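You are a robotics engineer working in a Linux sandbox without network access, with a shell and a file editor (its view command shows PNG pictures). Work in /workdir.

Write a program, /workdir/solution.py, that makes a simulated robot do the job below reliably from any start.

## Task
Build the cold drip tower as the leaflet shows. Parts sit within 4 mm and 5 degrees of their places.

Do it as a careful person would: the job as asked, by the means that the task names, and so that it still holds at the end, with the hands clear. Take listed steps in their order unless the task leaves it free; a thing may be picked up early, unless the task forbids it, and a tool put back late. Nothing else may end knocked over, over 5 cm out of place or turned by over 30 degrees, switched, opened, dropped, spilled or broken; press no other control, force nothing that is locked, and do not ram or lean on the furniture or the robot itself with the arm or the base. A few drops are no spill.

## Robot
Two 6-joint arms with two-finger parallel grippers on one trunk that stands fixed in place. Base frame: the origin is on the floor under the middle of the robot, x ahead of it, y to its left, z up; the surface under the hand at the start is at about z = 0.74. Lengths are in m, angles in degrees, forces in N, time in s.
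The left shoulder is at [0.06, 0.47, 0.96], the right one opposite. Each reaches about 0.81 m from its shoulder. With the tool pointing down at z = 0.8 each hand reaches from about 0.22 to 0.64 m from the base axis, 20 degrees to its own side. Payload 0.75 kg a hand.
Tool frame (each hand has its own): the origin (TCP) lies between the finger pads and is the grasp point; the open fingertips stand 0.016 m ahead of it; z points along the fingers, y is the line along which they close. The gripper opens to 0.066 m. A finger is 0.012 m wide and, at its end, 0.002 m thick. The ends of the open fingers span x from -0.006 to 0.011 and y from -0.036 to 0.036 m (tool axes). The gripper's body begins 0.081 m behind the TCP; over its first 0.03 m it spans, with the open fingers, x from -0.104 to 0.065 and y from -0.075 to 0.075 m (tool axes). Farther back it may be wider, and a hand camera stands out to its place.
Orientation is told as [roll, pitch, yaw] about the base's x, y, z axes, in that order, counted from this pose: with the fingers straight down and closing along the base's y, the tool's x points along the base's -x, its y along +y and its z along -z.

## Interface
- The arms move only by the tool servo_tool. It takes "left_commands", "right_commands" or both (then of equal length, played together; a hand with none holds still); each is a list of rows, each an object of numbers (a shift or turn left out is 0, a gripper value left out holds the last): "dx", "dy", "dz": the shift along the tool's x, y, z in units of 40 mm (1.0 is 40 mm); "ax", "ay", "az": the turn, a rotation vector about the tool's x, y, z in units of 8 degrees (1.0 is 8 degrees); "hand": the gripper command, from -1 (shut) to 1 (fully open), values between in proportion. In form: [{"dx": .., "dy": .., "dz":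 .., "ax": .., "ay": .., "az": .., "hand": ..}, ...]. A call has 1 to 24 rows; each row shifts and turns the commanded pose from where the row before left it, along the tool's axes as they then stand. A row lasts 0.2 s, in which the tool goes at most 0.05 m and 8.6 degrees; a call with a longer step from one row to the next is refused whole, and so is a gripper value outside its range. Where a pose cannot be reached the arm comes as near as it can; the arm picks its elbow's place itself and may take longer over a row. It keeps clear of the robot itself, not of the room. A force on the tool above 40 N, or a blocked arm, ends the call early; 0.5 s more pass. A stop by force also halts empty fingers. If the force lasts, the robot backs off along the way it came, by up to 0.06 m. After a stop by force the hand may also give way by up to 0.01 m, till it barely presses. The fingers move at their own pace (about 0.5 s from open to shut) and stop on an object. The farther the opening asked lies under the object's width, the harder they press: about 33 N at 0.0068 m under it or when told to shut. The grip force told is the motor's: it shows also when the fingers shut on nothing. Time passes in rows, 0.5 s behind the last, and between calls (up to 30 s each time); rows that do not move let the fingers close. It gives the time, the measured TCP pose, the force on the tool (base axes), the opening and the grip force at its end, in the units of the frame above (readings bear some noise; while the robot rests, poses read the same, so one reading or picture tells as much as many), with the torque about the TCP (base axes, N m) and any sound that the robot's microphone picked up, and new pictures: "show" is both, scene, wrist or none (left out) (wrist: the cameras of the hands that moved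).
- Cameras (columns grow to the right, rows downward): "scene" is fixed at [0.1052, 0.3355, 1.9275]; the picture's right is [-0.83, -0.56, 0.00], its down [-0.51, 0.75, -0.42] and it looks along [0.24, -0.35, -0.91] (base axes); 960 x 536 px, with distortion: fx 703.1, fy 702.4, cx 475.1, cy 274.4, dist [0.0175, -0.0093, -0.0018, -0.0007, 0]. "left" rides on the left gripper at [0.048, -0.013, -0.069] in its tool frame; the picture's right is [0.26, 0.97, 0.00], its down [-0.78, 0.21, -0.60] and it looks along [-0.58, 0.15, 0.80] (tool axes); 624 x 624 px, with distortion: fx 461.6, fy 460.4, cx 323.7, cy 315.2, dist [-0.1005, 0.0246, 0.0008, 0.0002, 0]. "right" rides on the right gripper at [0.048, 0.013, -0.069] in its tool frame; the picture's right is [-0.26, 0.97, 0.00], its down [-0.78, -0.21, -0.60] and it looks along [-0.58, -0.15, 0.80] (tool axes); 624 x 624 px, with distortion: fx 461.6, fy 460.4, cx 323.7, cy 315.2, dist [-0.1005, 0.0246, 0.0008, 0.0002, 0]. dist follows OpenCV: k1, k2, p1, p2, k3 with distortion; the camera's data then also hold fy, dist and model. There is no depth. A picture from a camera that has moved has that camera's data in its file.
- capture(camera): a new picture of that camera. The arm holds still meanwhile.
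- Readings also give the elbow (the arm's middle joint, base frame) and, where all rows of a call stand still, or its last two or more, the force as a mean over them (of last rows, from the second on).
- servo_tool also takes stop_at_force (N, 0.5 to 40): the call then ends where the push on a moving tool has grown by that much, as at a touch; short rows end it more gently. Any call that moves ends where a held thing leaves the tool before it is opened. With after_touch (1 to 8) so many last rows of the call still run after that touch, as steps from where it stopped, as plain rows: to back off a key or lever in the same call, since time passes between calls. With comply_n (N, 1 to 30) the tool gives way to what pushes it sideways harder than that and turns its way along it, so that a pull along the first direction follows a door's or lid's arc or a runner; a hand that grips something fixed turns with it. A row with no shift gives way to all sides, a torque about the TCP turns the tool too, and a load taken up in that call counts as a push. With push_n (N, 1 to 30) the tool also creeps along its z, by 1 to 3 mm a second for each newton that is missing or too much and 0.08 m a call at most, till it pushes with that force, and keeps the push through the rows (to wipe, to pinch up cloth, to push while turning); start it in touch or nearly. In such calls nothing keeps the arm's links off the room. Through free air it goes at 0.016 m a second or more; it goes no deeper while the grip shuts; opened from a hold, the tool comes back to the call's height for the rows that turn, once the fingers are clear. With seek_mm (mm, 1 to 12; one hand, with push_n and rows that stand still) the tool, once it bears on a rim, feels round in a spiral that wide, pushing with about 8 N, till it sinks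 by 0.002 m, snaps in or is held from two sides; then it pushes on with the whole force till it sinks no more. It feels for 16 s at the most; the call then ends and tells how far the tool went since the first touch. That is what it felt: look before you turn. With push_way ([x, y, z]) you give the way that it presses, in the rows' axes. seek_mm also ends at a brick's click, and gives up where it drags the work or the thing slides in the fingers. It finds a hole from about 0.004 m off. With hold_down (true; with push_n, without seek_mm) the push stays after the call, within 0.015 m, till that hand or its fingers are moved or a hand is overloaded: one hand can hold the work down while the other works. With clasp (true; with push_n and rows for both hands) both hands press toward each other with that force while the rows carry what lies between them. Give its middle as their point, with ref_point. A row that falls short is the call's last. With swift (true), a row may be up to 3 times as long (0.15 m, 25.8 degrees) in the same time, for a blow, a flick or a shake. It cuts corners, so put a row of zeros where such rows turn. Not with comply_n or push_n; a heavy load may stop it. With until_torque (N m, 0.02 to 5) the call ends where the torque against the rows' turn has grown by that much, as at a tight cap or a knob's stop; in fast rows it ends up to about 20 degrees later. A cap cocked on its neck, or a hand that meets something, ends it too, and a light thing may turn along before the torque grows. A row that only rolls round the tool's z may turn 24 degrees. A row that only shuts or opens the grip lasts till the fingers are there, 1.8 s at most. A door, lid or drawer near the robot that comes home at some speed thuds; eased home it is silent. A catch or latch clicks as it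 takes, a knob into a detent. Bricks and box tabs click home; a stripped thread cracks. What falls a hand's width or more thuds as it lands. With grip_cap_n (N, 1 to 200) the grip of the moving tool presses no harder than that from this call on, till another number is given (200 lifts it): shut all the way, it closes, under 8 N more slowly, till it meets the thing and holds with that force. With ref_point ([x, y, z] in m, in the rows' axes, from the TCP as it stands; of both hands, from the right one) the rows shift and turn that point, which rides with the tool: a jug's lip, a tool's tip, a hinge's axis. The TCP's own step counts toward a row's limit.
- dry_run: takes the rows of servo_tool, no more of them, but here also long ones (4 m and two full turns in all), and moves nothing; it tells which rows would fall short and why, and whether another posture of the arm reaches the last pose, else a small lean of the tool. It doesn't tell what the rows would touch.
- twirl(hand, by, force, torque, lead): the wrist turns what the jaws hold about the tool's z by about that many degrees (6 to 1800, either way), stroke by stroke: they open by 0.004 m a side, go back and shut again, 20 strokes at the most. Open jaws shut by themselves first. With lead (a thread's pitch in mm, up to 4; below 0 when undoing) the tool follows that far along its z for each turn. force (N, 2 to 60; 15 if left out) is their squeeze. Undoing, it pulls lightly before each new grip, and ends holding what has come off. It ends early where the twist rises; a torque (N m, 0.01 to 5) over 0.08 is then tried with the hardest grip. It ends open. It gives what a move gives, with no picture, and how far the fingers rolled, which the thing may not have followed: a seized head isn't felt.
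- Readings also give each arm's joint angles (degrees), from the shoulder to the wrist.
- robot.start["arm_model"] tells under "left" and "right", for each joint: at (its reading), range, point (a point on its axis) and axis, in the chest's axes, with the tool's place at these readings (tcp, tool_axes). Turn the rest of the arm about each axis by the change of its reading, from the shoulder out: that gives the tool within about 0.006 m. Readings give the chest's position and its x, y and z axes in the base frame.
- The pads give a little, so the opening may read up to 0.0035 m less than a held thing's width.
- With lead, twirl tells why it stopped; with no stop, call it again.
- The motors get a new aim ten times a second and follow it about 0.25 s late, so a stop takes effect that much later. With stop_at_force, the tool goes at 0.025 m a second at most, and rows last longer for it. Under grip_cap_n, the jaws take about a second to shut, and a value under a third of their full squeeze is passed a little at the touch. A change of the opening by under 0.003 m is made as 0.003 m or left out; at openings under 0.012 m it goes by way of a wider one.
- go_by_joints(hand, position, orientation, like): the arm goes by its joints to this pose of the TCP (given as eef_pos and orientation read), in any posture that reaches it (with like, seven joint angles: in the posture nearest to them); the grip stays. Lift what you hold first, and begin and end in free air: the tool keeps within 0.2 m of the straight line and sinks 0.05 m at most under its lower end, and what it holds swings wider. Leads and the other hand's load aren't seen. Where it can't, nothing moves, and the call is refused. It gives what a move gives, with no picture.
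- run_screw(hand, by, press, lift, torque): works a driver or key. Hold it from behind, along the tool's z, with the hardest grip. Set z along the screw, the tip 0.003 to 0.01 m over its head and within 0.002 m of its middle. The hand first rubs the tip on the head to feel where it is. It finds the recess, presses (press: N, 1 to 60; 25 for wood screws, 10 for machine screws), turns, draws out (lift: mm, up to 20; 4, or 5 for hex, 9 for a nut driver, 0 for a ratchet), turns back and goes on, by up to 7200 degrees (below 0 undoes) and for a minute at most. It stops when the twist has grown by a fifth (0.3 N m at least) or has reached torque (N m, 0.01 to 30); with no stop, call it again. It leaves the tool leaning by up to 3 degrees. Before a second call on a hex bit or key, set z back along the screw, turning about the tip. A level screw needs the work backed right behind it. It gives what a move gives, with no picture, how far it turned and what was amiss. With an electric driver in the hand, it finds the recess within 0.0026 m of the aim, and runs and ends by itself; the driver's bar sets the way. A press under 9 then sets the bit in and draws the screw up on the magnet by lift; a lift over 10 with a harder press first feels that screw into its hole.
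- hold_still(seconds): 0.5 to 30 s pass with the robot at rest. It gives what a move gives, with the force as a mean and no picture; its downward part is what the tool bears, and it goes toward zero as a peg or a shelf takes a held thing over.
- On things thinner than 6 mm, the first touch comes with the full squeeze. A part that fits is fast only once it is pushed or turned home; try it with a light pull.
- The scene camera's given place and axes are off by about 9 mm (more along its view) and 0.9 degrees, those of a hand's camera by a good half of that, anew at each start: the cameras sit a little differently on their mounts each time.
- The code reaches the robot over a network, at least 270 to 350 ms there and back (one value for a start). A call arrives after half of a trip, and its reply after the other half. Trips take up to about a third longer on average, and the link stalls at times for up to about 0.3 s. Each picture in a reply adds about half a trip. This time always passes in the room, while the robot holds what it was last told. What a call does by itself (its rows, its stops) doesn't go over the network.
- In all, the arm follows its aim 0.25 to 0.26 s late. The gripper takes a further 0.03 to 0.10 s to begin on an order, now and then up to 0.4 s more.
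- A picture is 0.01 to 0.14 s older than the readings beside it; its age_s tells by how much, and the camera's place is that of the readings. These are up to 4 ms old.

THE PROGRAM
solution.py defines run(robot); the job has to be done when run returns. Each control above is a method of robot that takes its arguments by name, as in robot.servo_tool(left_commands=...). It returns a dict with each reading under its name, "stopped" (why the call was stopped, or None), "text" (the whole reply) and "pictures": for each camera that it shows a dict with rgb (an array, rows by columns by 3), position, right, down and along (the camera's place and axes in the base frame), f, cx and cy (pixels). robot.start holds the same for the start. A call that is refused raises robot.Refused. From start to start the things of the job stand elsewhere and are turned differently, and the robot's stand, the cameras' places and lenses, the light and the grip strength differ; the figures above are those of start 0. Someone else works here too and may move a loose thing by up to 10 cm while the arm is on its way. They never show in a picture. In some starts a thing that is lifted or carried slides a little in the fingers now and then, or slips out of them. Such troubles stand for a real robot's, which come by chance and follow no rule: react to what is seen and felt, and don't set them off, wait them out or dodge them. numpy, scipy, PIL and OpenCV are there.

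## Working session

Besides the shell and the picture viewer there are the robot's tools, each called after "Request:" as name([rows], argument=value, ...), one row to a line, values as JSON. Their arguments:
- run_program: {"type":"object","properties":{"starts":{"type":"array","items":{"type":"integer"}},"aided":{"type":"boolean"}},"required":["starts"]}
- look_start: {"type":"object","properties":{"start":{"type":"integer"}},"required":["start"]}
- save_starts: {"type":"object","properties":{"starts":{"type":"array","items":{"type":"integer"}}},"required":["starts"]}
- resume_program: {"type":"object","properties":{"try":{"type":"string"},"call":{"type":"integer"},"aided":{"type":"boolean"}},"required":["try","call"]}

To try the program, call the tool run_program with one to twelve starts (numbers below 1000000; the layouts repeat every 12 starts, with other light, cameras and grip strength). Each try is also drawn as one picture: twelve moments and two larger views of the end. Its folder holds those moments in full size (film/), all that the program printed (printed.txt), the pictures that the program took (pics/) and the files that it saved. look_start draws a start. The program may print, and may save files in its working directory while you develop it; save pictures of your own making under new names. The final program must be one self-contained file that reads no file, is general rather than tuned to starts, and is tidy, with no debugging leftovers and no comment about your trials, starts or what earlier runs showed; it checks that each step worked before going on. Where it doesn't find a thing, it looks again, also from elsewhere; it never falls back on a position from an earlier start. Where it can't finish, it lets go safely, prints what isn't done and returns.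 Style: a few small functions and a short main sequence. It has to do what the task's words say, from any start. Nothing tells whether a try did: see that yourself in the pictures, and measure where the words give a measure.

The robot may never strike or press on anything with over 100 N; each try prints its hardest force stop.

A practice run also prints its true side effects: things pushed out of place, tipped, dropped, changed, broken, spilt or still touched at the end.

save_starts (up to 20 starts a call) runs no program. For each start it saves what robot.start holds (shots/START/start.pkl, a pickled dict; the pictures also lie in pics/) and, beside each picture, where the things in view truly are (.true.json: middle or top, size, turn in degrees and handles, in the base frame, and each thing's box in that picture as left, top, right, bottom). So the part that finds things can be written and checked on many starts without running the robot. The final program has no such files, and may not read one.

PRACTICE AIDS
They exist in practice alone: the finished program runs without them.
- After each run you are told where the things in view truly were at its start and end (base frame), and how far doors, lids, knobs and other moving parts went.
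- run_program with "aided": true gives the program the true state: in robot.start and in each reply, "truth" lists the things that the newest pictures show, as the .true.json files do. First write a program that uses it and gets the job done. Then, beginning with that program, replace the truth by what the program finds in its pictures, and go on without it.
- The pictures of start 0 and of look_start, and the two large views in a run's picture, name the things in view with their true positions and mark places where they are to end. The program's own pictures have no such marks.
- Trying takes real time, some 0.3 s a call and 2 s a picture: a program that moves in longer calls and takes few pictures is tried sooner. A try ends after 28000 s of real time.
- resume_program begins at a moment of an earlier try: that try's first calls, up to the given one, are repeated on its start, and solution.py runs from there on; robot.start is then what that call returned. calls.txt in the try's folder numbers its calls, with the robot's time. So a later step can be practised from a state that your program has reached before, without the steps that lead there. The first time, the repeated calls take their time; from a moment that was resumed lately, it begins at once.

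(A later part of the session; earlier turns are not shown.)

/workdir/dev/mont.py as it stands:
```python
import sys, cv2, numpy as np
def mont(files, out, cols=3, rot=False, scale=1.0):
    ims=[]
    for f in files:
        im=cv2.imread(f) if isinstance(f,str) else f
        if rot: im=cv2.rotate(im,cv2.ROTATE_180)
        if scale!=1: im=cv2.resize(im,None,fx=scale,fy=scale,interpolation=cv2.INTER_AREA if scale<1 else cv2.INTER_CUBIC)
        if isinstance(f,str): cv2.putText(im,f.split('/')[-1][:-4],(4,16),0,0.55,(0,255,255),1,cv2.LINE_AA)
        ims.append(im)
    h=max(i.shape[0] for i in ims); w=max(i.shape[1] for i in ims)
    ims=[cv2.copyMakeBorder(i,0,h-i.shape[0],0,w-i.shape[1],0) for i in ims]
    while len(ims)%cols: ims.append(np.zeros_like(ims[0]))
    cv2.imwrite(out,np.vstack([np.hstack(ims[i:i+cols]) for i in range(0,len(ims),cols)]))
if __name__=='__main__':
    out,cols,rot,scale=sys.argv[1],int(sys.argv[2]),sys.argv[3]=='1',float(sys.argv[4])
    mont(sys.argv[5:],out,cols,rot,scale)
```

```bash
cd /workdir && cat src/30_vision.py src/50_calibration.py src/60_room.py
```

```text
# ---------------------------------------------------------------- pictures

def camera_pose(picture):
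    T = shift(*np.array(picture["position"]) * 1000)
    T[:3, :3] = np.array([picture["right"], picture["down"], picture["along"]]).T
    return twist(untwist(T))


class View:
    """A picture of a hand's camera, with the arm's readings at that time."""

    def __init__(self, arm, picture):
        self.arm, self.reading, self.opening = arm, arm.reading, arm.opening
        self.focal, self.centre = np.array([picture["f"], picture["fy"]]), np.array([picture["cx"], picture["cy"]])
        self.lens = picture["dist"]
        self.image = cv2.GaussianBlur(picture["rgb"].astype(np.float32), (0, 0), 0.8)
        self.maps = None
        self.locate()

    def locate(self):
        """Takes the camera's pose from the arm's calibration, and masks the fingers."""
        self.hand = forward(self.arm.side, self.arm.true_joints(self.reading))
        self.camera = self.hand @ self.arm.mount
        self.free = np.zeros(self.image[::2, ::2].shape[:2], np.uint8)
        self.free[3:-3, 3:-3] = 1
        for sign in (-1, 1):
            corners = np.vstack([finger(self.opening, sign, back) for back in (0, 20, 40, 55, 68)])
            hull = cv2.convexHull((self.project(carried(self.hand, corners)) / 2 + 0.5).astype(np.int32))
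            cv2.fillConvexPoly(self.free, hull, 0)
            cv2.polylines(self.free, [hull], True, 0, 6)

    def project(self, points):
        local = (points - self.camera[:3, 3]) @ self.camera[:3, :3]
        x, y = (local[..., i] / np.maximum(local[..., 2], 1.0) for i in (0, 1))
        k1, k2, p1, p2, k3 = self.lens
        r2 = np.minimum(x * x + y * y, 1.5)
        gain = 1 + r2 * (k1 + r2 * (k2 + r2 * k3))
        return np.stack([x * gain + 2 * p1 * x * y + p2 * (r2 + 2 * x * x),
                         y * gain + 2 * p2 * x * y + p1 * (r2 + 2 * y * y)], -1) * self.focal + self.centre

    def index(self, pixels):
        """Where the pixels lie in the flattened maps, which have half the picture's size."""
        rows, columns = self.free.shape
        return (np.clip(pixels[..., 1] / 2 + 0.5, 0, rows - 1).astype(int) * columns +
                np.clip(pixels[..., 0] / 2 + 0.5, 0, columns - 1).astype(int))

    def shows(self, points):
        return self.free.ravel()[self.index(self.project(points))] > 0

    def normals(self, edges):
        """Pixels of edge rows, and the picture's directions to their left."""
        pixels = self.project(edges[:, :3])
        along = self.project(edges[:, :3] + 0.1 * edges[:, 3:6]) - pixels
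        return pixels, along[:, ::-1] * [1, -1] / (norm(along)[:, None] + 1e-9)

    def visible(self, parts, others=()):
        """The edge rows of these parts that nothing hides."""
        eye, found = self.camera[:3, 3], []
        for part in parts:
            edges = part.shape.edges(part.local(eye))
            edges[:, :3], edges[:, 3:6] = carried(part.pose, edges[:, :3]), edges[:, 3:6] @ part.pose[:3, :3].T
            sight = np.linspace(eye, part.middle, 25)
            for other in (*parts, *others):
                if other.gap(sight, max(part.shape.radius, part.shape.height / 2)) < 25:
                    edges = edges[~other.hides(edges[:, :3], eye, 1.5 if other in others else -0.6)]
            found.append(edges)
        return np.vstack(found)

    def seek(self, edges, reach):
        """For each edge row: its normal, how far off the picture's edge lies along that, and a weight."""
        pixels, normal = self.normals(edges)
        steps = np.arange(-reach - 1.5, reach + 1.6, 0.5)
        line = pixels[:, None] + steps[:, None] * normal[:, None]
        profile = sum(cv2.remap(self.image, (line + side * normal[:, None, ::-1] * [1, -1]).astype(np.float32),
                                None, cv2.INTER_LINEAR, borderMode=cv2.BORDER_REPLICATE) for side in (-1.5, 0, 1.5)) / 3
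        slope = profile[:, 2:] - profile[:, :-2]
        strength, steps = norm(slope), steps[2:-2]
        relative = (slope / (profile[:, 1:-1] + 12))[:, 1:-1]
        agree = (relative * edges[:, None, 6:]).sum(-1) / (norm(relative) * norm(edges[:, None, 6:]) + 1e-9)
        agree = np.where(norm(edges[:, None, 6:]) > 0.05, np.clip(0.7 + 0.6 * agree, 0.3, 1), 0.9)
        before, here, after = strength[:, :-2], strength[:, 1:-1], strength[:, 2:]
        merit = ((here >= before) & (here > after)) * agree * np.sqrt(here) * np.exp(-0.8 * (steps / reach)**2)
        best = np.arange(len(edges)), merit.argmax(1)
        offset = steps[best[1]] + 0.25 * (before - after)[best] / np.minimum((before - 2 * here + after)[best], -1e-6)
        return normal, offset, (merit[best] > 0) * agree[best] * np.clip((here[best] - 1.5) / 6, 0, 1)

    def response(self, edges, motions):
        """How well the edges match for each displacement of their pixels, and the share of them in view."""
        if self.maps is None:
            self.maps = self.edge_maps()
        pixels, normal = self.normals(edges)
        turn = np.round(np.arctan2(normal[:, 1], normal[:, 0]) * 8 / np.pi).astype(int)
        blue = edges[:, 8]
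        layer = np.where(abs(blue) > 0.25, (turn + 8 * (blue < 0)) % 16, 16 + turn % 8)
        where = self.index(pixels + motions)
        free = self.free.ravel()[where]
        return (self.maps[layer, where] * free).mean(-1) / 255, free.mean(-1)

    def edge_maps(self):
        """Edge strength in 16 directions of rising blue, then in 8 directions of any change of colour."""
        image = np.log(cv2.GaussianBlur(self.image, (0, 0), 0.8) + 12)
        dx, dy = (cv2.Sobel(image, -1, *order) / 8 for order in ((1, 0), (0, 1)))
        maps = np.zeros((24, self.free.size), np.uint8)
        for k, (c, s, _) in enumerate(fan(-11.25, 168.75, 8).astype(np.float32)):
            across, along = c * dx + s * dy, abs(c * dy - s * dx)
            layers = {k: across[..., 2] - along[..., 2], k + 8: -across[..., 2] - along[..., 2],
                      k + 16: (abs(across) - along).max(-1)}
            for layer, value in layers.items():
                value = cv2.dilate(np.clip(value * 5000 - 30, 0, 255).astype(np.uint8), np.ones((3, 3)))
                maps[layer] = cv2.GaussianBlur(value, (0, 0), 1)[::2, ::2].ravel()
        return maps


def pixel_rates(view, points, frame):
    """How the points' pixels move per mm and degree of a twist in this frame."""
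    axes = frame[:3, :3].T[:, None]
    motions = np.vstack([axes + 0 * points, np.cross(np.radians(axes), points - frame[:3, 3])])
    return (view.project(points + 0.01 * motions) - view.project(points)) * 100


def fit(views, parts, frame, spread, others=(), reaches=(8, 5, 3, 2, 2), start=np.zeros(6)):
    """Moves the parts as one until their edges lie on the pictures'; spread is the doubt along and about the frame's
    axes. Gives the motion, the share of the edges that match, and the count of edges in view."""
    state, prior = np.array(start, float), 1 / np.array(spread, float)**2
    for reach in reaches:
        pose = frame @ twist(state)
        moved = [part.at(pose @ inv(frame) @ part.pose) for part in parts]
        rates, offsets, weights = [np.zeros((0, 6))], [[]], [[]]
        for view in views:
            edges = view.visible(moved, others)
            edges = edges[view.shows(edges[:, :3])]
            if len(edges):
                normal, offset, weight = view.seek(edges, reach)
                rates.append((pixel_rates(view, edges[:, :3], pose) * normal).sum(-1).T)
                offsets.append(offset)
                weights.append(weight)
        rates, offsets, weights = np.vstack(rates), np.concatenate(offsets), np.concatenate(weights)
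        step = np.zeros(6)
        for _ in range(6):
            trust = weights / (1 + ((offsets - rates @ step) / (0.25 * reach))**2)
            step = np.linalg.solve(rates.T * trust @ rates + np.diag(prior), rates.T @ (trust * offsets) - prior * state)
        state = untwist(twist(state) @ twist(step))
    match = (weights * (abs(offsets - rates @ step) < 1.2)).sum() / max(len(weights), 1)
    return frame @ twist(state) @ inv(frame), match, len(weights)


def grid(**spans):
    """All twists within (half range, step) along x, y, z and about u, v, w."""
    axes = [np.arange(-(half // step), half // step + 1) * step for half, step in (spans.get(a, (0, 1)) for a in "xyzuvw")]
    return np.stack(np.meshgrid(*axes), -1).reshape(-1, 6).astype(float)


def scan(views, parts, frame, twists, others=(), most=110):
    """The best of these small twists by a rough score of the parts' outline, and that score."""
    total, seen = np.zeros(len(twists)), np.zeros(len(twists))
    for view in views:
        edges = view.visible(parts, others)
        edges = edges[::len(edges) // most + 1]
        if len(edges):
            score, share = view.response(edges, np.tensordot(twists, pixel_rates(view, edges[:, :3], frame), 1))
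            total, seen = total + score, seen + share
    scores = total / (seen + 0.25)
    return twists[scores.argmax()], scores.max()


def best_turn(views, part, others=()):
    """A three-cornered part turned about its axis to where it fits best."""
    turned = [part.at(part.pose @ spin(Z, angle)) for angle in np.arange(-60, 60, 3)]
    return max(turned, key=lambda p: scan(views, [p], p.pose, grid(w=(1, 1)), others, 400)[1])


def facing(views, part):
    return [view for view in views if view.shows(np.vstack([part.middle, part.surface])).mean() > 0.3]


def search(views, name, rests, places, others, count):
    """The likeliest parts of a kind that lie in one of these poses near one of these places, each with its match."""
    tile, peaks, found = grid(x=(24, 3), y=(24, 3)), [], []
    for (x, y), rest in itertools.product(places, rests):
        part = Part("hub" if name == "shelf" else name, shift(x, y) @ rest)
        best, score = scan(facing(views, part), [part], shift(x, y), tile, others, 70)
        peaks.append((score, Part(name, twist(best) @ part.pose)))
    for _, part in sorted(peaks, key=first, reverse=True):
        if len(found) < count and all(norm(part.middle - other.middle) > 11 for _, other in found):
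            part = best_turn(facing(views, part), part, others) if part.shape.turns else part
            found.append(refine(views, part, others))
    return found


def refine(views, part, others, spread=(4, 4, 0.01, 0.01, 0.01, 4)):
    """The match of a part, and the part where it matches best."""
    move, match, count = fit(facing(views, part), [part], shift(*part.middle), spread, others, (5, 3, 2))
    return match * count / (count + 20), part.at(move @ part.pose)


# ---------------------------------------------------------------- calibration

FLEX = np.array([0, 0, 0.01, 0.35, 0.12, 0])  # degrees per N m that the readings miss


def measure_mount(arm, views):
    """Finds the camera's place on the hand from the fingers' outline."""
    fingers, tool = [Part("fingers", np.eye(4))], np.eye(4)
    for view in views:
        view.camera, view.free[3:-3, 3:-3] = arm.drawn_mount, 1
    start, _ = scan(views, fingers, tool, grid(x=(14, 0.8), y=(14, 0.8), z=(14, 2)))
    move, match, _ = fit(views, fingers, tool, [6, 6, 6, 0.3, 0.3, 0.3], reaches=(12, 8, 5, 3, 2, 2), start=start)
    arm.mount = arm.rough_mount = inv(move) @ arm.drawn_mount
    for view in views:
        view.locate()
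    if match < 0.5:
        raise Trouble(f"the {arm.side} camera does not show the fingers")


def sight_base(view, base):
    """The base in the camera's axes as one picture shows it, or None."""
    start, _ = scan([view], [base], base.pose, grid(x=(50, 2.5), y=(50, 2.5), z=(18, 6)))
    move, _, _ = fit([view], [base], base.pose, [30, 30, 30, 4, 4, 1], reaches=(10, 7, 4), start=start)
    base = best_turn([view], base.at(move @ base.pose))
    move, match, count = fit([view], [base], base.pose, [10, 10, 10, 3, 3, 5])
    return inv(view.camera) @ move @ base.pose if match > 0.5 and count > 200 else None


def solve_calibration(arms, sightings, base):
    """Sets the arms' errors so that all (view, base in camera axes) pairs agree. Gives the base and the misfit."""
    doubt = np.tile(np.r_[1.5, 1.5, 1.5, 1.5, 2, 3, 0.01, 0.03, 0.05, 0.2, 0.1, 0.01, [0.25] * 6], len(arms))

    def errors(x):
        for arm, own in zip(arms, (x[3:] * doubt).reshape(-1, 18)):
            arm.zero, arm.flex, arm.mount = own[:6], FLEX + own[6:12], twist(own[12:]) @ arm.rough_mount
        found, misfit = base @ shift(*x[:2]) @ spin(Z, x[2]), []
        for view, seen in sightings:
            arm = view.arm
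            error = inv(found) @ forward(arm.side, arm.true_joints(view.reading)) @ arm.mount @ seen
            error = error @ spin(Z, -120 * np.round(bearing(error[:, 0]) / 120))
            misfit.append(untwist(error) / [0.3, 0.3, 0.4, 0.2, 0.2, 0.25])
        return np.r_[np.ravel(misfit), x[3:], x[:3] / 15]

    x = least_squares(errors, np.zeros(3 + len(doubt)), loss="soft_l1", f_scale=2, max_nfev=25).x
    misfit = errors(x)[:6 * len(sightings)].reshape(-1, 6)
    return base @ shift(*x[:2]) @ spin(Z, x[2]), norm(misfit)


# ---------------------------------------------------------------- finding ways and grasps

BACK = 65  # how far short of a part the hand looks at it
RISE = 35  # how far a part is lifted straight up
# Per part: the grasp's distance from its axis, the fingertips' height, the depth between them, the width there.
GRIPS = {"carafe": (0, 65, 10, 52.5), "pillar": (0, 76, 12, 22), "shelf": (50, 2.5, 6, 30), "chamber": (0, 64, 9, 59),
         "filter": (0, 55, 6, 14), "flask": (0, 75.5, 7, 55), "lid": (0, 18.5, 6, 18)}


def box(*spans):
    return list(itertools.product(*(np.linspace(low, high, int((high - low) / 17) + 2) for low, high in spans)))


@functools.cache
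def hand_balls(opening):
    """Centres and radii of balls that cover the hand (tool axes)."""
    fingers = [np.linspace(*finger(opening, sign, back)[i:i + 2], 4)
               for sign in (-1, 1) for back in (0, 6, 13, 21, 30, 40, 50, 60, 68) for i in (0, 2)]
    body = (box((-22, 22), (opening / 2 + 7, opening / 2 + 30), (-78, -54)) + box((-22, 32), (0, 75), (-102, -78)) +
            box((-25, 25), (0, 25), (-140, -105)) + box((-104, -50), (0, 22), (-132, -100)) +
            box((42, 66), (0, 23), (-90, -65)))
    body = np.unique(np.vstack([body, np.array(body) * [1, -1, 1]]), axis=0)
    wrist = np.linspace([0, 0, -150], [0, 0, -200], 3)
    return np.vstack([*fingers, body, wrist]), np.repeat([0, 4, 42], [4 * len(fingers), len(body), len(wrist)])


def grasps(name):
    """Tool poses in the part's axes, each with its cost."""
    out, tips, depth, _ = GRIPS[name]
    for tilt, heading in itertools.product((-10, 0, 10, 20, 30, 38, 46, 54, 62, 70), (0, 180) if out else (0,)):
        height = tips + depth * np.cos(np.radians(tilt)) + 5.6 * abs(np.sin(np.radians(tilt)))
        yield tool_pose((out, 0, height), heading, tilt) @ shift(-3.3, 0, depth - 16), (tilt - 8)**2 / 50


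def approach_opening(name):
    return min(OPEN, GRIPS[name][3] + 17)


def release_opening(name):
    return min(OPEN, GRIPS[name][3] + 10)


def shortened(way, clear):
    """The stops of a way after its start, without those that can be skipped."""
    if len(way) == 1:
        return []
    far = next((i for i in range(len(way) - 1, 1, -1) if clear(way[0], way[i])), 1)
    return [way[far]] + shortened(way[far:], clear)


class Room:
    """What stands on the table, and how the arms get about in it."""

    def __init__(self):
        self.tower, self.loose, self.fixtures = [], [], []
        self.near_corner, self.far_corner = np.full(2, np.inf), np.full(2, -np.inf)  # of where parts have stood
        self.dice = np.random.default_rng(0)

    def parts(self, but=()):
        return [part for part in self.tower + self.loose + self.fixtures if part not in but]

    def furniture_gaps(self, points, radii):
        """Gaps to the table, or to what may stand on its unknown stretches, and to the robot's stand."""
        x, y, z = points.T
        known = (y > self.near_corner[1] - 130) & (y < self.far_corner[1] + 180)
        gaps = z - np.where(known, TABLE - 8, 890), np.hypot((x - 180).clip(0), (z - 855).clip(0)) - 8
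        return [min(FAR, (gap - radii).min()) for gap in gaps]

    def gaps(self, arm, q, opening, load=None):
        """The gap between the arm in this posture and each thing."""
        _, elbow, wrist, tool = links(arm.side, q)
        centres, radii = hand_balls(round(opening))
        points = [carried(tool, centres), np.linspace(elbow[:3, 3], wrist[:3, 3], 8)]
        points = np.vstack(points + ([carried(tool, load.surface)] if load else []))
        radii = np.r_[radii, [45] * 8, np.zeros(len(points) - len(radii) - 8)]
        return np.array(self.furniture_gaps(points, radii) + [part.gap(points, radii) for part in self.parts()])

    def route(self, arm, goal):
        """Postures by which the arm gets to the goal clear of everything. Ways grow at random from both ends until
        two meet; the longer that takes, the less room they need."""
        def state(q):
            tool = forward(arm.side, q)
            return tool[:3, 3], self.gaps(arm, q, arm.opening, arm.load), lean(tool @ arm.load.pose) if arm.load else 0

        def free(q):
            here, gaps, tipped = state(q)
            need = np.min([room - 2 + 0.2 * care * norm(here - end) for end, room, _ in ends], axis=0)
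            return (gaps >= np.minimum(need, 12 + 36 * care)).all() and tipped < max(end[2] for end in ends) + 25 - 15 * care

        def clear(a, b):
            path = np.linspace(a, b, int(stride(arm.side, a, b) / 12) + 2)
            return all(free(q) for start in (4, 0, 2, 6, 1, 3, 5, 7) for q in path[start::8])

        ends, own, other = (state(arm.joints), state(goal)), [[arm.joints]], [[goal]]
        for attempt in range(1500):
            care, spread = 0.995**attempt, min(attempt, 50)
            way = own[int(len(own) * self.dice.random()**2)]
            step = shift(*self.dice.normal([0, 0, 50], [spread, spread, 40]) * self.dice.uniform(0.3, 1.5))
            bend = twist(np.r_[0, 0, 0, self.dice.normal(0, [0.02, 0.12, 0.2]) * spread])
            via = inverse(arm.side, step @ forward(arm.side, way[-1]) @ bend) if attempt else way[-1]
            if not attempt or slack(via) > 0 and clear(way[-1], via):
                own.append(way + [via])
                back = min(other, key=lambda way: stride(arm.side, way[-1], via))
                if clear(via, back[-1]):
                    return shortened((own[-1] + back[::-1])[::-1 if attempt % 2 else 1], clear)
            own, other = other, own
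        raise Trouble(f"no free way for the {arm.side} arm")

    def viewpoints(self, arm, target, distances, tilts, turns=(0, -20, 20, -40, 40), rolls=(0,)):
        """Free postures in which the hand's camera has the target just beyond the fingertips."""
        heading = bearing(target - SHOULDER[arm.side])
        for tilt, turn, distance, roll in itertools.product(tilts, turns, distances, rolls):
            tool = tool_pose((0, 0, 0), heading + turn, tilt, roll)
            q = inverse(arm.side, shift(*(target - carried(tool @ arm.mount @ spin(X, 11), [0, 0, distance]))) @ tool)
            if slack(q) > 5 and self.gaps(arm, q, OPEN).min() > 25:
                yield q

    def reach(self, arm, part, grasp, opening, rise):
        """The cost of this grasp on the part, and the part with its axes turned to the best side for it."""
        options, best = [], (np.inf, part)
        for turn in range(0, 360, 120 if part.shape.turns else 15):
            turned = part.at(part.pose @ spin(Z, turn))
            tool = turned.pose @ grasp
            if slack(inverse(arm.side, tool)) > 0:
                poses = tool, tool @ shift(z=-BACK / 2), tool @ shift(z=-BACK), shift(z=rise) @ tool
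                path = np.array([inverse(arm.side, T) for T in poses])
                least = min(map(slack, path))
                if least > 0 and np.ptp(path, axis=0).max() < 40:
                    options.append((max(0, 16 - least) + 0.04 * abs(path[0, [3, 5]]).sum(), turned, path))
        for cost, turned, path in sorted(options, key=first):
            if cost < best[0]:
                gaps = np.min([self.gaps(arm, q, opening) for q in path], axis=0)
                cost += ((15 - gaps).clip(0)**2).sum() / 5 if gaps.min() > 2 else np.inf
                best = min(best, (cost, turned), key=first)
        return best

    def spots(self, name, sides, shun=0):
        """Free places on the table for a part; first come those handy for these arms and beyond shun from the tower."""
        rated, chosen = [], []
        lanes = [np.arange(low, high, 20) for low, high in zip(self.near_corner, self.far_corner)]
        for x, y, turn in itertools.product(*lanes, (0, 30, 60, 90) if SHAPES[name].turns else (0,)):
            spot = Part(name, shift(x, y, TABLE) @ spin(Z, turn))
            points, far = spot.surface, max(norm(SHOULDER[side][:2] - [x, y]) for side in sides)
            if far < 680 and (points[:, :2] > np.maximum(self.near_corner, [230, -np.inf])).all() and \
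                    points[:, 1].max() < self.far_corner[1]:
                gap = min(part.gap(points) for part in self.parts())
                if gap > 10:
                    rated.append((abs(far - 470) - 2.5 * gap + 5 * max(0, shun - norm(self.tower[0].local(points)).min()), spot))
        for _, spot in sorted(rated, key=first):
            if len(chosen) < 6 and all(norm(spot.middle - other.middle) > 35 for other in chosen):
                chosen.append(spot)
        return chosen
```

```bash
cd /workdir; ls dev runs; cat dev/spy.py dev/build.py dev/lib.py
```

```text
dev:
acc.py
acc2.py
acc3.py
base0.py
build.py
core.py
desc.py
dry.py
events.py
exp_approach.py
exp_joint.py
fit0.py
geo.py
geo_base.py
geo_finger.py
kinerr.py
kinfit.py
lib.py
mont.py
plot.py
show.py
slides.py
spy.py
surv.py
t1.py
t10.py
t11.py
t12.py
t2.py
t3.py
t4.py
t5.py
t6.py
t7.py
t8.py
t9.py
t_collect.py

runs:
002_start2
003_start2
004_start5
005_start1
005_start7
006_start3
006_start7
007_start4
007_start7
007_start9
008_start4
008_start7
008_start9
009_start6
009_start7
010_start0
010_start1
010_start11
010_start2
010_start6
010_start7
011_start12
011_start13
011_start14
011_start15
011_start16
011_start17
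011_start18
011_start19
011_start20
012_start0
012_start3
013_start0
import pickle, time, traceback, sys, os
np.set_printoptions(linewidth=200, suppress=True, precision=1)
TRACE = open('trace.txt', 'w', buffering=1); T0 = time.time()
def log(*a): print('[%d %ds c%ds]' % (len(SPY.calls), time.time() - T0, time.process_time()), *a, file=TRACE)
class Spy:
    def __init__(s, robot):
        s.robot, s.start, s.Refused, s.calls, s.last = robot, robot.start, robot.Refused, [], robot.start
    def __getattr__(s, name):
        def call(**kw):
            r = getattr(s.robot, name)(**kw)
            s.calls.append((name, kw, {k: v for k, v in r.items() if k not in ('pictures', 'text')}))
            odd = [l for l in r['text'].split('\n') if l.strip() and 'joints allow' not in l and not l.startswith(('left_', 'right_', 'chest', 'time'))]
            if name != 'capture' and (r.get('stopped') or any(w in r['text'] for w in ('short', 'sound', 'heard', 'thud', 'click', 'reach'))): log('!!', name, r.get('stopped'), odd[:6])
            s.last = r
            return r
        return call
VIEWS = []
def wrap(owner, name, after=None, before=None):
    f = getattr(owner, name) if not isinstance(owner, dict) else owner[name]
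    def g(*a, **k):
        if before: before(*a, **k)
        r = f(*a, **k)
        if after: after(r, *a, **k)
        return r
    if isinstance(owner, dict): owner[name] = g
    else: setattr(owner, name, g)
def looked(v, self):
    r = SPY.last; p = dict(r['pictures'][self.side])
    p['rgb'] = cv2.imencode('.png', p['rgb'])[1]
    VIEWS.append(dict(side=self.side, pic=p, reading=v.reading, opening=v.opening, truth=r.get('truth'), call=len(SPY.calls), tag=sys._getframe(2).f_code.co_name,
                      cal=(self.zero.copy(), self.flex.copy(), self.mount.copy(), self.drawn_mount.copy()), measures=[]))
    v.number = len(VIEWS) - 1
wrap(Arm, 'look', looked)
def measured(r, self, view, parts, frame, twists, spread, others):
    who = sys._getframe(2).f_code.co_name; pack = lambda L: [(p.name, p.pose.copy()) for p in L]
    VIEWS[view.number]['measures'].append(dict(who=who, parts=pack(parts), frame=frame, twists=twists if len(twists) < 9 else twists[[0, -1]], spread=spread, others=pack(others), result=r))
    log('  view', view.number, who, parts[-1].name, untwist(inv(frame) @ r[0] @ frame), 'match %.2f n %d' % r[1:])
wrap(Builder, 'measure', measured)
def where(p): return '%s %s' % (p.name, p.pose[:3, 3].round())
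wrap(Builder, 'plan', lambda r, *a: log('PLAN', r[0].side, 'tilt %.0f' % (180 - lean(r[1])), where(r[2]), 'hd %.0f' % bearing(-(r[2].pose @ r[1])[:, 0]), '->', where(r[3]), 'hd %.0f' % bearing(-(r[3].pose @ r[1])[:, 0]), 'final' if r[4] else 'RELAY'))
wrap(Builder, 'lower', lambda r, self, arm, goal, depth: log('  lowered', r, untwist(inv(goal.pose) @ arm.pose @ arm.load.pose), 'F', SPY.calls[-2][2].get(arm.side + '_force')))
wrap(Builder, 'find_loose', lambda r, self, *a: log('FOUND missing', r, '; '.join(map(where, self.tower[:1] + self.fixtures[:1] + self.loose))))
wrap(Arm, 'settle', lambda r, self, *a, **k: log('    settled %.1f' % r) if r > 1.5 else None)
wrap(Builder, 'find_at_seat', lambda r, *a: log('AT SEAT', r))
wrap(Builder, 'free_hand', None, lambda *a: log('FREE HAND'))
wrap(Arm, 'grip', lambda r, self, o: log('    grip %.1f force %s' % (self.opening, SPY.last[self.side + '_finger_force'])) if o == 0 else None)
wrap(globals(), 'solve_calibration', lambda r, arms, *a: log('CAL', r[1], [(x.zero, x.mount[:3, 3]) for x in arms]))
_init = Trouble.__init__
def _trouble(self, *a): log('TROUBLE', *a); _init(self, *a)
Trouble.__init__ = _trouble
_run = run
def run(robot):
    global SPY
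    SPY = Spy(robot)
    try: _run(SPY)
    except Exception: log(traceback.format_exc()); print(traceback.format_exc()[-400:])
    finally:
        log('END'); pickle.dump((VIEWS, SPY.calls), open('log.pkl', 'wb'))
import sys,glob
"""build.py [tail files...]: src/*.py (+ tails) -> solution.py"""
t=''.join(open(f).read() for f in sorted(glob.glob('/workdir/src/*.py')))
open('/workdir/dev/core.py','w').write(t)
for f in sys.argv[1:]: t+='\n\n'+open(f).read()
open('/workdir/solution.py','w').write(t.rstrip()+'\n')
"""offline helpers: load logs as View objects"""
import sys, pickle, glob
sys.path.insert(0,'/workdir/dev')
import core
from core import *
from mont import mont
class FakeArm:
    def __init__(s, side, cal):
        s.side=side; s.zero,s.flex,s.mount,s.drawn_mount=[np.array(c) for c in cal[:4]]
    true_joints=Arm.true_joints
def load(run):
    V,calls=pickle.load(open(glob.glob(f'/workdir/runs/{run}/log.pkl')[0],'rb'))[:2]
    arms={}; out=[]
    for i,d in enumerate(V):
        arm=FakeArm(d['side'],d['cal']); arms[d['side']]=arm
        arm.reading,arm.opening=d['reading'],d['opening']
        p=dict(d['pic']); p['rgb']=cv2.imdecode(p['rgb'],1)
        v=View(arm,p); v.rgb=p['rgb']; v.tag=d.get('tag'); v.truth=d['truth']; v.number=i; v.d=d
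        out.append(v)
    return arms,out,calls
def truth(views):
    T={}
    for v in views:
        for t in v.truth or []:
            if 'centre' not in t or 'yaw' not in t: continue
            c=np.array(t['centre'])*1000
            L=T.setdefault(t['name'],[])
            if not any(norm(c-o[0])<20 for o in L): L.append((c,t['yaw'],t))
    return T
def draw(v,parts=(),scale=1,others=(),rot=True,crop=None,mask=False,col=(0,255,0)):
    im=cv2.resize(v.rgb[...,::-1],None,fx=scale,fy=scale,interpolation=cv2.INTER_CUBIC)
    if mask: im=(im*(0.6+0.4*cv2.resize(v.free,None,fx=scale,fy=scale,interpolation=cv2.INTER_NEAREST))[...,None]).astype(np.uint8)
    for part in parts:
        e=v.visible([part],[p for p in list(parts)+list(others) if p is not part])
        e=e[v.shows(e[:,:3])]
        for p in (v.project(e[:,:3])+.5)*scale-.5:
            cv2.circle(im,(int(p[0]*16),int(p[1]*16)),12,col,-1,cv2.LINE_AA,4)
    if crop is not None:
        c=((v.project(np.array(crop[0],float))+.5)*scale).astype(int); h=int(crop[1]*scale)
        im=cv2.copyMakeBorder(im,h,h,h,h,0); c=np.clip(c,0,624*scale).astype(int); im=im[c[1]:c[1]+2*h,c[0]:c[0]+2*h]
    im=np.ascontiguousarray(im[::-1,::-1] if rot else im)
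    cv2.putText(im,f'{getattr(v,"number","")} {getattr(v,"tag","") or ""}',(3,14),0,.5,(0,255,255),1,cv2.LINE_AA)
    return im
np.set_printoptions(linewidth=200,suppress=True,precision=2)
NAMES={'glass carafe':'carafe','water flask':'flask','flask lid':'lid','white filter':'filter','grounds chamber':'chamber','walnut shelf':'shelf','walnut pillar':'pillar','tower base':'base','base':'base'}
def loadcal(run):
    arms,V,calls=load(run); cal,b=pickle.load(open('/workdir/v/cal.pkl','rb'))[run]
    for s,a in arms.items(): a.zero,a.flex,a.mount=cal[s]
    for v in V: v.locate()
    T=truth(V); c,yaw,_=T['tower base'][0]; D=b@inv(shift(c[0],c[1],740)@spin(Z,yaw+90))
    P=[]
    for name,L in T.items():
        if name in NAMES:
            for c,yaw,t in L:
                p=shift(c[0],c[1],t['foot_top_z'][0]*1000)@spin(Z,yaw+90)@shift(-16*(name=='walnut shelf'))
                P.append(Part(NAMES[name],D@p))
    return V,P

def measured(v,scale=1,crop=None,**k):
    parts=[];others=[]
    for m in v.d['measures']:
        parts+=[Part(n,m['result'][0]@p) for n,p in m['parts']]
    return draw(v,parts,scale,crop=crop,**k)
```

View /workdir/start0/pics/000_scene.png

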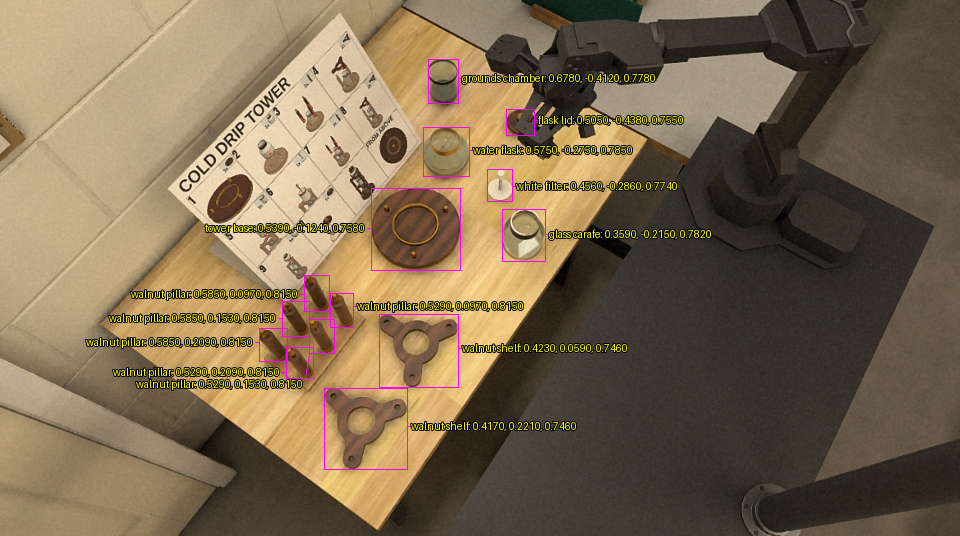

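```bash
cd /workdir && cat dev/surv.py dev/acc3.py dev/events.py dev/dry.py; ls runs/011_start12; nproc; free -g
```

```text
"""overview sets from the logs, with the truth in the calibrated frame"""
from lib import *
import os,time
TN={v:k for k,v in NAMES.items()}; TN['base']='tower base'
HALF=dict(carafe=42,pillar=63,shelf=6,chamber=38,filter=34,flask=45,lid=15.5,base=18)
def tpose(t):
    c=np.array(t['centre'])*1000
    return shift(*c)@spin(Z,t['yaw']+90)@shift(-16*(t['name']=='walnut shelf'),0,-HALF[NAMES[t['name']]])
def sets(run,first_too=True):
    arms,V,calls=load(run)
    k=next(i for i,v in enumerate(V) if v.tag=='take')
    cal={s:next((v.d['cal'] for v in V[k:] if v.d['side']==s),None) for s in SIDES}
    for v in V[:k]:
        if cal[v.d['side']] is not None: v.arm=FakeArm(v.d['side'],cal[v.d['side']]); v.locate()
    m=next(m for v in V for m in v.d['measures'] if m['who']=='measure_tower')
    b=[t for v in V[:k+6] for t in v.truth or [] if t['name']=='tower base'][-1]
    D=m['parts'][0][1]@inv(shift(*tpose(b)[:2,3],740)@spin(Z,b['yaw']+90))
    out=[];cur=[]
    for v in V+[None]:
        if v is not None and v.tag in('look_at','look_round') and (len(cur)<12 or v.number<k): cur.append(v); continue
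        if len(cur)>6:
            P=[(Part(NAMES[n],D@tpose(t)),t['tilt']) for n,L in truth(cur).items() if n in NAMES for c,y,t in L]
            out.append((cur,P))
        cur=[v] if v is not None and v.tag=='look_at' else []
    return out if first_too else out[1:]
if __name__=='__main__':
  for run in sys.argv[1:]:
    for views,P in sets(run)[:int(os.environ.get('N',3))]:
        base=[p for p,_ in P if p.name=='base'][0]
        tower=[p for p,_ in P if norm(p.middle[:2]-base.middle[:2])<80]
        line=[];t0=time.process_time()
        for name in GRIPS:
            F=search(views,name,rests(name),PLACES,tower,2*sum(s[0]==name for s in STEPS)+2)
            F=[refine(views,p,[q for q,_ in P if norm(q.middle-p.middle)>15]) for m,p in F]
            true=[p for p,t in P if p.name==name and p not in tower and t<10]
            tm=[max([m for m,p in F if norm(p.middle-q.middle)<6],default=0) for q in true]
            fm=[(round(m,2),*p.pose[:3,3].astype(int).tolist()) for m,p in F if all(norm(p.middle-q.middle)>25 for q,_ in P)]
            line.append(f'{name} {np.array(tm)} x{max(fm,default=0)}')
        print(run,views[0].number,'%ds'%(time.process_time()-t0),' | '.join(line),flush=True)
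        for v in views: v.maps=None
from lib import *
import os,collections
TN={v:k for k,v in NAMES.items()}; TN['base']='tower base'
def tpose(t):
    c=np.array(t['centre'])*1000
    return shift(*c)@spin(Z,t['yaw']+90)@shift(-16*(t['name']=='walnut shelf'))
R=collections.defaultdict(list)
HALF=dict(carafe=42,pillar=63,shelf=6,chamber=38,filter=34,flask=45,lid=15.5)
for run in sorted(os.path.basename(os.path.dirname(p)) for pre in sys.argv[1:] for p in glob.glob(f'/workdir/runs/{pre}*/log.pkl')):
    if run.endswith('16'): continue
    V,calls=pickle.load(open(f'/workdir/runs/{run}/log.pkl','rb'))[:2]
    base=None; cal=None
    for i,d in enumerate(V):
        for t in d['truth'] or []:
            if t['name']=='tower base': base=tpose(t)
        ms=d.get('measures',[])
        if d['tag'] in('put','lower') and ms and ms[-1]['who']=='measure_tower':
            L=max(ms[:-1],key=lambda m:m['result'][1]); T=ms[-1]; name=L['parts'][0][0]
            if cal is None: cal=T['parts'][0][1]@inv(shift(*base[:2,3],740)@spin(Z,bearing(base[:,0])))
            mid=carried(L['result'][0]@L['parts'][0][1],[0,0,HALF[name]]); tower=T['result'][0]@T['frame']
            ts=[tpose(t) for t in d['truth'] if t['name']==TN[name] and norm(np.array(t['centre'])*1000-mid)<30]
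            if not ts or T['result'][2]<50: continue
            t=min(ts,key=lambda t:norm(t[:3,3]-mid))
            hand=forward(d['side'],FakeArm(d['side'],d['cal']).true_joints(d['reading'])); h=spin(Z,-bearing(-hand[:,0]))[:3,:3]
            el=h@(mid-carried(cal,t[:3,3])); et=h@(tower[:3,3]-carried(cal,[*base[:2,3],T['frame'][2,3]]))
            R[d['tag'],name+str(int(tower[2,3]//100))].append(np.r_[el,et,el-et])
for k,L in sorted(R.items()):
    E=np.array(L); print(k,len(L),'load',E.mean(0)[:3],'tower',E.mean(0)[3:6],'rel',E.mean(0)[6:],'sd',E.std(0)[6:])
"""events.py run-prefix: short digest of each run"""
import sys,glob,re
for d in sorted(glob.glob(f'/workdir/runs/{sys.argv[1]}*')):
    L=open(d+'/trace.txt').read().split('\n')
    print('==',d.split('/')[-1],L[-2][:24],'fails:',sum('lowered False' in l for l in L))
    plan=''
    for l in L:
        if 'PLAN' in l: plan=l[l.index('PLAN')+5:]
        if any(k in l for k in('TROUBLE','!!','AT SEAT','Error')) or ('FOUND' in l and 'missing []' not in l): print('   ',l[:210]); 
        if 'TROUBLE' in l: print('        in:',plan)
"""offline planning test: dry.py first last [shake]"""
from lib import *
import json,time
LEAF={0:(741,-80),1:(622,-72),2:(715,-206),4:(771,2),5:(710,-56),6:(729,-74),7:(718,60),8:(717,22),9:(776,65),10:(709,60),11:(703,-114),3:(715,40)}
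def layout(s):
    T={}
    for cam in ('scene','left','right'):
        d=json.load(open(f'/workdir/shots/{s}/pics/000_{cam}.true.json'))
        d=d if isinstance(d,list) else d.get('things',d)
        for t in d:
            if t['name'] in NAMES: T[(t['name'],tuple(t['centre']))]=t
    return [Part(NAMES[n],shift(c[0]*1000,c[1]*1000,t['foot_top_z'][0]*1000)@spin(Z,t['yaw']+90)@shift(-16*(n=='walnut shelf'))) for (n,c),t in T.items()]
class DryArm(Arm):
    def __init__(s,robot,side):
        s.side=side; s.zero=s.flex=s.bias=np.zeros(6); s.reading=parked(side); s.opening=66; s.load=s.way_out=None; s.command=0; s.dist=0
        s.mount=shift(48,13 if side=='right' else -13,-69); sg=1 if side=='right' else -1
        s.mount[:3,:3]=np.array([[-.26*sg,.97,0],[-.78,-.21*sg,-.6],[-.58,-.15*sg,.8]]).T; s.mount=twist(untwist(s.mount))
    def follow(s,path):
        if min(map(slack,path))<min(-4,slack(s.joints)-1): raise Trouble('cant reach %s'%min(map(slack,path)))
        for q in path:
            s.dist+=stride(s.side,s.reading,q); s.reading=q
            if s.load: B.lean=max(B.lean,lean(s.pose@s.load.pose))
            B.top=max(B.top,s.pose[2,3])
        return np.zeros(6)
    def jump(s,q): s.reading=q
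    def learn(s,*a): pass
    def grip(s,o): s.opening=o if o else GRIPS[B.steps[0][0]][3]-1.5
    def look(s): return s
core.Arm=DryArm
class Dry(Builder):
    def measure_part(s,v,part,tilt=0): return part.at(part.pose)
    def measure_load(s,v): return v.load.at(v.pose@v.load.pose)
    def measure_tower(s,*a): return np.eye(4)
    def plan(s):
        r=Builder.plan(s); s.log.append('%s%s%.0f%s'%(r[2].name[:2],r[0].side[0].upper(),180-lean(r[1]),'' if r[4] else '>(%d,%d)'%tuple(r[3].pose[:2,3]))); return r
    def route(s,arm,goal):
        t=time.time(); r=Builder.route(s,arm,goal); t=time.time()-t
        if t>1.5: s.log.append('[route %.0fs %d]'%(t,len(r)))
        return r
if __name__=='__main__':
  for s in range(int(sys.argv[1]),int(sys.argv[2])):
    B=Dry(None); B.log=[]; B.lean=B.top=0; P=layout(s%12); t0=time.time()
    B.fixtures=[Part('leaflet',shift(LEAF[s%12][0]-96,LEAF[s%12][1],740))]
    if s>=12:
        rng=np.random.default_rng(s)
        for p in P:
            if p.name!='pillar' and (p.name=='base' or rng.random()<.4):
                for _ in range(50):
                    q=p.at(shift(*(spin(Z,rng.uniform(0,360))[:3,0]*rng.uniform(40,90)))@p.pose@spin(Z,rng.uniform(-15,15)))
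                    if min(o.gap(q.surface) for o in P+B.fixtures if o is not p)>(25 if p.name=='base' else 12) and q.surface[:,0].min()>min(o.surface[:,0].min() for o in P): p.pose=q.pose; break
    B.tower=[p for p in P if p.name=='base']
    for p in P:
        if p.name!='base': B.add_loose(p)
    if len(B.loose)!=13: print(s,'has',len(B.loose)); continue
    fails=0
    while B.steps and B.setbacks<3:
        try:
            if B.setbacks: B.free_hand(); B.overview()
            for _ in range(4):
                a,g,p,goal,d=B.plan(); B.take(a,p,g); B.put(a,goal,d)
                if d: break
            B.setbacks=0
        except Trouble as e:
            B.log.append('!!'+str(e)); B.setbacks+=1
    print(s,'OK' if not B.steps else 'FAIL',B.tower[0].pose[:2,3].round(),'%.0fs lean %.0f top %.0f dist %.0f'%(time.time()-t0,B.lean,B.top,sum(a.dist for a in B.arms)/1000),' '.join(B.log),flush=True)
calls.txt
film
film.png
log.pkl
pics
printed.txt
solution.py
trace.txt
2
               total        used        free      shared  buff/cache   available
Mem:               3           0           3           0           0           3
Swap:              0           0           0
```

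```bash
cd /workdir && cp src/40_arm.py dev/arm_experiment.txt && cp src_v3/40_arm.py src/40_arm.py && python3 dev/build.py dev/spy.py && grep -l "slipped" runs/*/trace.txt | while read f; do echo $f; grep -B6 "TROUBLE.*slipped" $f | cut -c1-230 | tail -8; done; cat runs/011_start15/printed.txt | head -20
```

```text
runs/011_start14/trace.txt
[47 470s c91s] PLAN right tilt 10 carafe [ 301. -221.  740.] hd 45 -> carafe [ 475. -182.  762.] hd 33 final
[49 515s c91s]   view 18 measure_part carafe [-0.5 -0.3  1.3 -0.  -0.  -0. ] match 0.86 n 104
[50 519s c91s]     settled 2.0
[51 522s c92s]   view 19 measure_part carafe [-0.2  0.1  0.1  0.1  0.1 -0. ] match 0.71 n 124
[53 528s c92s]     grip 50.7 force 30.0
[55 537s c92s] !! servo_tool stopped in row 4 (right hand): the held thing left the tool; the commanded pose is now the measured one ['stopped in row 4 (right hand): the held thing left the tool; the commanded pose is now the meas
[55 537s c92s] TROUBLE the carafe has slipped out of the right hand
runs/011_start15/trace.txt
[189 1053s c112s] PLAN right tilt 30 chamber [ 311. -289.  740.] hd -60 -> chamber [494.  24. 862.] hd 47 final
[194 1078s c113s]   view 49 measure_part chamber [-3.1 -0.9  0.5 -0.3  0.2 -0. ] match 0.75 n 111
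[196 1083s c113s]   view 50 measure_part chamber [ 0.1  0.1  0.  -0.1 -0.1  0. ] match 0.72 n 112
[198 1090s c113s]     grip 56.3 force 32.8
[201 1101s c114s]   view 51 measure_load chamber [ 0.6 -0.2 -0.3 -0.3  0.1  0.2] match 0.68 n 102
[202 1109s c114s] !! servo_tool stopped in row 5 (right hand): the held thing left the tool; the commanded pose is now the measured one ['stopped in row 5 (right hand): the held thing left the tool; the commanded pose is now the m
[202 1109s c114s] TROUBLE the chamber has slipped out of the right hand
runs/011_start18/trace.txt
--
[272 1346s c138s]   view 75 measure_part chamber [-0.5 -0.4  1.  -0.  -0.2  0. ] match 0.74 n 137
[274 1350s c138s]     settled 2.9
[275 1352s c138s]   view 76 measure_part chamber [ 0.1  0.1 -0.2 -0.  -0.1  0. ] match 0.76 n 135
[278 1359s c138s]     grip 56.0 force 30.4
[281 1369s c139s]   view 77 measure_load chamber [ 1.4  0.   0.5  0.7  0.3 -0.1] match 0.74 n 121
[282 1376s c139s] !! servo_tool stopped in row 6 (right hand): the held thing left the tool; the commanded pose is now the measured one ['heard: thud', 'stopped in row 6 (right hand): the held thing left the tool; the commanded po
[282 1376s c139s] TROUBLE the chamber has slipped out of the right hand
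Setback: the chamber has slipped out of the right hand.
Setback: no chamber is to be seen.
Setback: no chamber is to be seen.
Setback: no chamber is to be seen.
Setback: no chamber is to be seen.
Setback: no chamber is to be seen.
Setback: no chamber is to be seen.
Not built in: chamber, filter, pillar, pillar, pillar, shelf, flask, lid
```

```bash
cd /workdir && cat dev/slides.py; cat dev/show.py; OMP_NUM_THREADS=1 python3 dev/slides.py 010 011 2>&1 | tail -40
```

```text
from lib import *
import os
for run in sorted(os.path.basename(os.path.dirname(p)) for pre in sys.argv[1:] for p in glob.glob(f'/workdir/runs/{pre}*/log.pkl')):
    V,calls=pickle.load(open(f'/workdir/runs/{run}/log.pkl','rb'))[:2]
    last=None; n=0
    for i,d in enumerate(V):
        ms=[m for m in d.get('measures',[]) if m['who']=='measure_load']
        if not ms:
            last=None; continue
        m=max(ms,key=lambda m:m['result'][1])
        arm=FakeArm(d['side'],d['cal']); hand=forward(d['side'],arm.true_joints(d['reading']))
        pose=m['result'][0]@m['parts'][0][1]; rel=inv(hand)@pose
        before=inv(hand)@ms[0]['parts'][0][1]
        pads=np.array([3,0,8.]); p_in=carried(inv(before),pads); move=hand[:3,:3]@(carried(rel,p_in)-pads)
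        rot=untwist(rel@inv(before))[3:]
        if d['tag']=='take': n+=1
        if norm(move)>2.5 or norm(rot)>4: print(run,'view',i,d['tag'],m['parts'][0][0],'world move',move,'rot',rot,'match %.2f'%m['result'][1], 'open %.1f'%d['opening'])
    print(run,'takes',n)
    for k,(name,kw,r) in enumerate(calls):
        if r.get('stopped') and 'left the tool' in r['stopped']:
            side='right' if 'right_commands' in kw else 'left'
            j=k
            while not any('hand' in row for row in calls[j][1].get(side+'_commands',[])): j-=1
            print('   LOST call',k+1,'rise %.0f'%(1000*(r[side+'_eef_pos'][2]-calls[j][2][side+'_eef_pos'][2])),'calls since grip',k-j,'time %.1f'%(r['time']-calls[j][2]['time']),r['stopped'][:20])
from lib import *
run=sys.argv[1]; ids=[int(a) for a in sys.argv[2].split(',')]; plain=len(sys.argv)>3
arms,V,calls=load(run)
mont([draw(V[i]) if plain else measured(V[i]) for i in ids],'/workdir/v/a.png',min(3,len(ids)) if len(ids)!=4 else 2)
   LOST call 316 rise 15 calls since grip 2 time 2.9 stopped in row 1 (le
010_start7 takes 0
011_start12 view 108 put shelf world move [-1.06 -2.15 -0.77] rot [ 0.31  1.3  -0.8 ] match 0.63 open 28.9
011_start12 takes 17
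011_start13 view 68 take pillar world move [  0.18   0.99 -12.33] rot [ 0.91 -0.2  -0.76] match 0.82 open 20.4
011_start13 view 80 take shelf world move [-0.78 -1.22  0.29] rot [-0.78  9.49 -0.03] match 0.81 open 28.9
011_start13 view 81 put shelf world move [ 0.16 -0.34 -0.35] rot [-0.02  5.57  0.54] match 0.80 open 28.9
011_start13 view 87 put flask world move [-0.03 -0.12 -2.78] rot [-0.13 -0.06  0.05] match 0.70 open 52.5
011_start13 takes 13
011_start14 view 59 take pillar world move [ -0.9   -1.59 -12.84] rot [-0.67 -0.47  0.13] match 0.92 open 20.5
011_start14 view 78 put filter world move [-0.12  0.03 -4.82] rot [-0.23  0.03  0.04] match 0.71 open 12.3
011_start14 view 115 put shelf world move [ 0.06  0.28 -0.06] rot [0.09 4.43 0.16] match 0.79 open 28.9
011_start14 takes 16
   LOST call 55 rise 36 calls since grip 2 time 4.1 stopped in row 4 (ri
011_start15 takes 6
   LOST call 202 rise 119 calls since grip 4 time 7.6 stopped in row 5 (ri
011_start16 view 84 put chamber world move [-0.31 -0.21 -9.9 ] rot [ 0.14 -3.69 -0.07] match 0.70 open 55.6
011_start16 view 120 put pillar world move [ 0.61 -0.49 -0.75] rot [ 0.    8.53 -0.01] match 0.70 open 20.5
011_start16 view 121 lower pillar world move [-0.23  0.16 -0.46] rot [ 0.2   9.3  -0.13] match 0.76 open 20.5
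011_start16 view 123 lower pillar world move [ 0.38 -0.2   0.15] rot [ 0.06 10.14 -0.06] match 0.92 open 20.5
011_start16 view 125 put pillar world move [ 0.01 -0.04 -0.08] rot [ 0.04  5.79 -0.06] match 0.87 open 20.5
011_start16 view 126 lower pillar world move [ 0.16 -0.1  -0.03] rot [ 0.03  9.11 -0.05] match 0.92 open 20.5
011_start16 view 128 lower pillar world move [-1.52  0.95 -0.47] rot [ 0.19  5.56 -0.41] match 0.84 open 20.5
011_start16 view 130 lower pillar world move [-0.27  0.17 -0.12] rot [-0.02  7.75  0.06] match 0.89 open 20.5
011_start16 view 132 lower pillar world move [ 0.47 -0.38  0.31] rot [-0.01  9.52  0.05] match 0.92 open 20.5
011_start16 view 163 lower pillar world move [ 0.07 -0.33 -0.53] rot [ 0.3   8.17 -0.12] match 0.63 open 20.5
011_start16 view 225 put pillar world move [0.03 0.01 4.13] rot [ 0.12  6.72 -0.12] match 0.95 open 21.1
011_start16 view 226 put pillar world move [-0.05  0.03  0.07] rot [ -0.2  -27.98   0.17] match 0.06 open 20.0
011_start16 view 227 put pillar world move [ 0.1  -0.21  0.18] rot [  0.15 -26.46  -0.13] match 0.08 open 20.0
011_start16 view 228 put pillar world move [-0.89  0.59  1.17] rot [  0.61 -32.56  -0.45] match 0.08 open 20.0
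011_start16 view 229 put pillar world move [ 0.73 -0.93  0.55] rot [ 0.14 31.01 -0.39] match 0.14 open 20.0
011_start16 takes 14
011_start17 takes 16
011_start18 view 44 take pillar world move [ -0.43  -0.08 -10.41] rot [ 0.85 -0.16 -0.52] match 0.92 open 20.6
011_start18 takes 6
   LOST call 239 rise 36 calls since grip 2 time 4.1 stopped in row 4 (ri
   LOST call 282 rise 147 calls since grip 4 time 7.4 stopped in row 6 (ri
011_start19 view 57 put filter world move [-0.47 -0.51 -6.28] rot [ 0.19  0.17 -0.08] match 0.58 open 12.2
011_start19 takes 13
011_start20 takes 13
```

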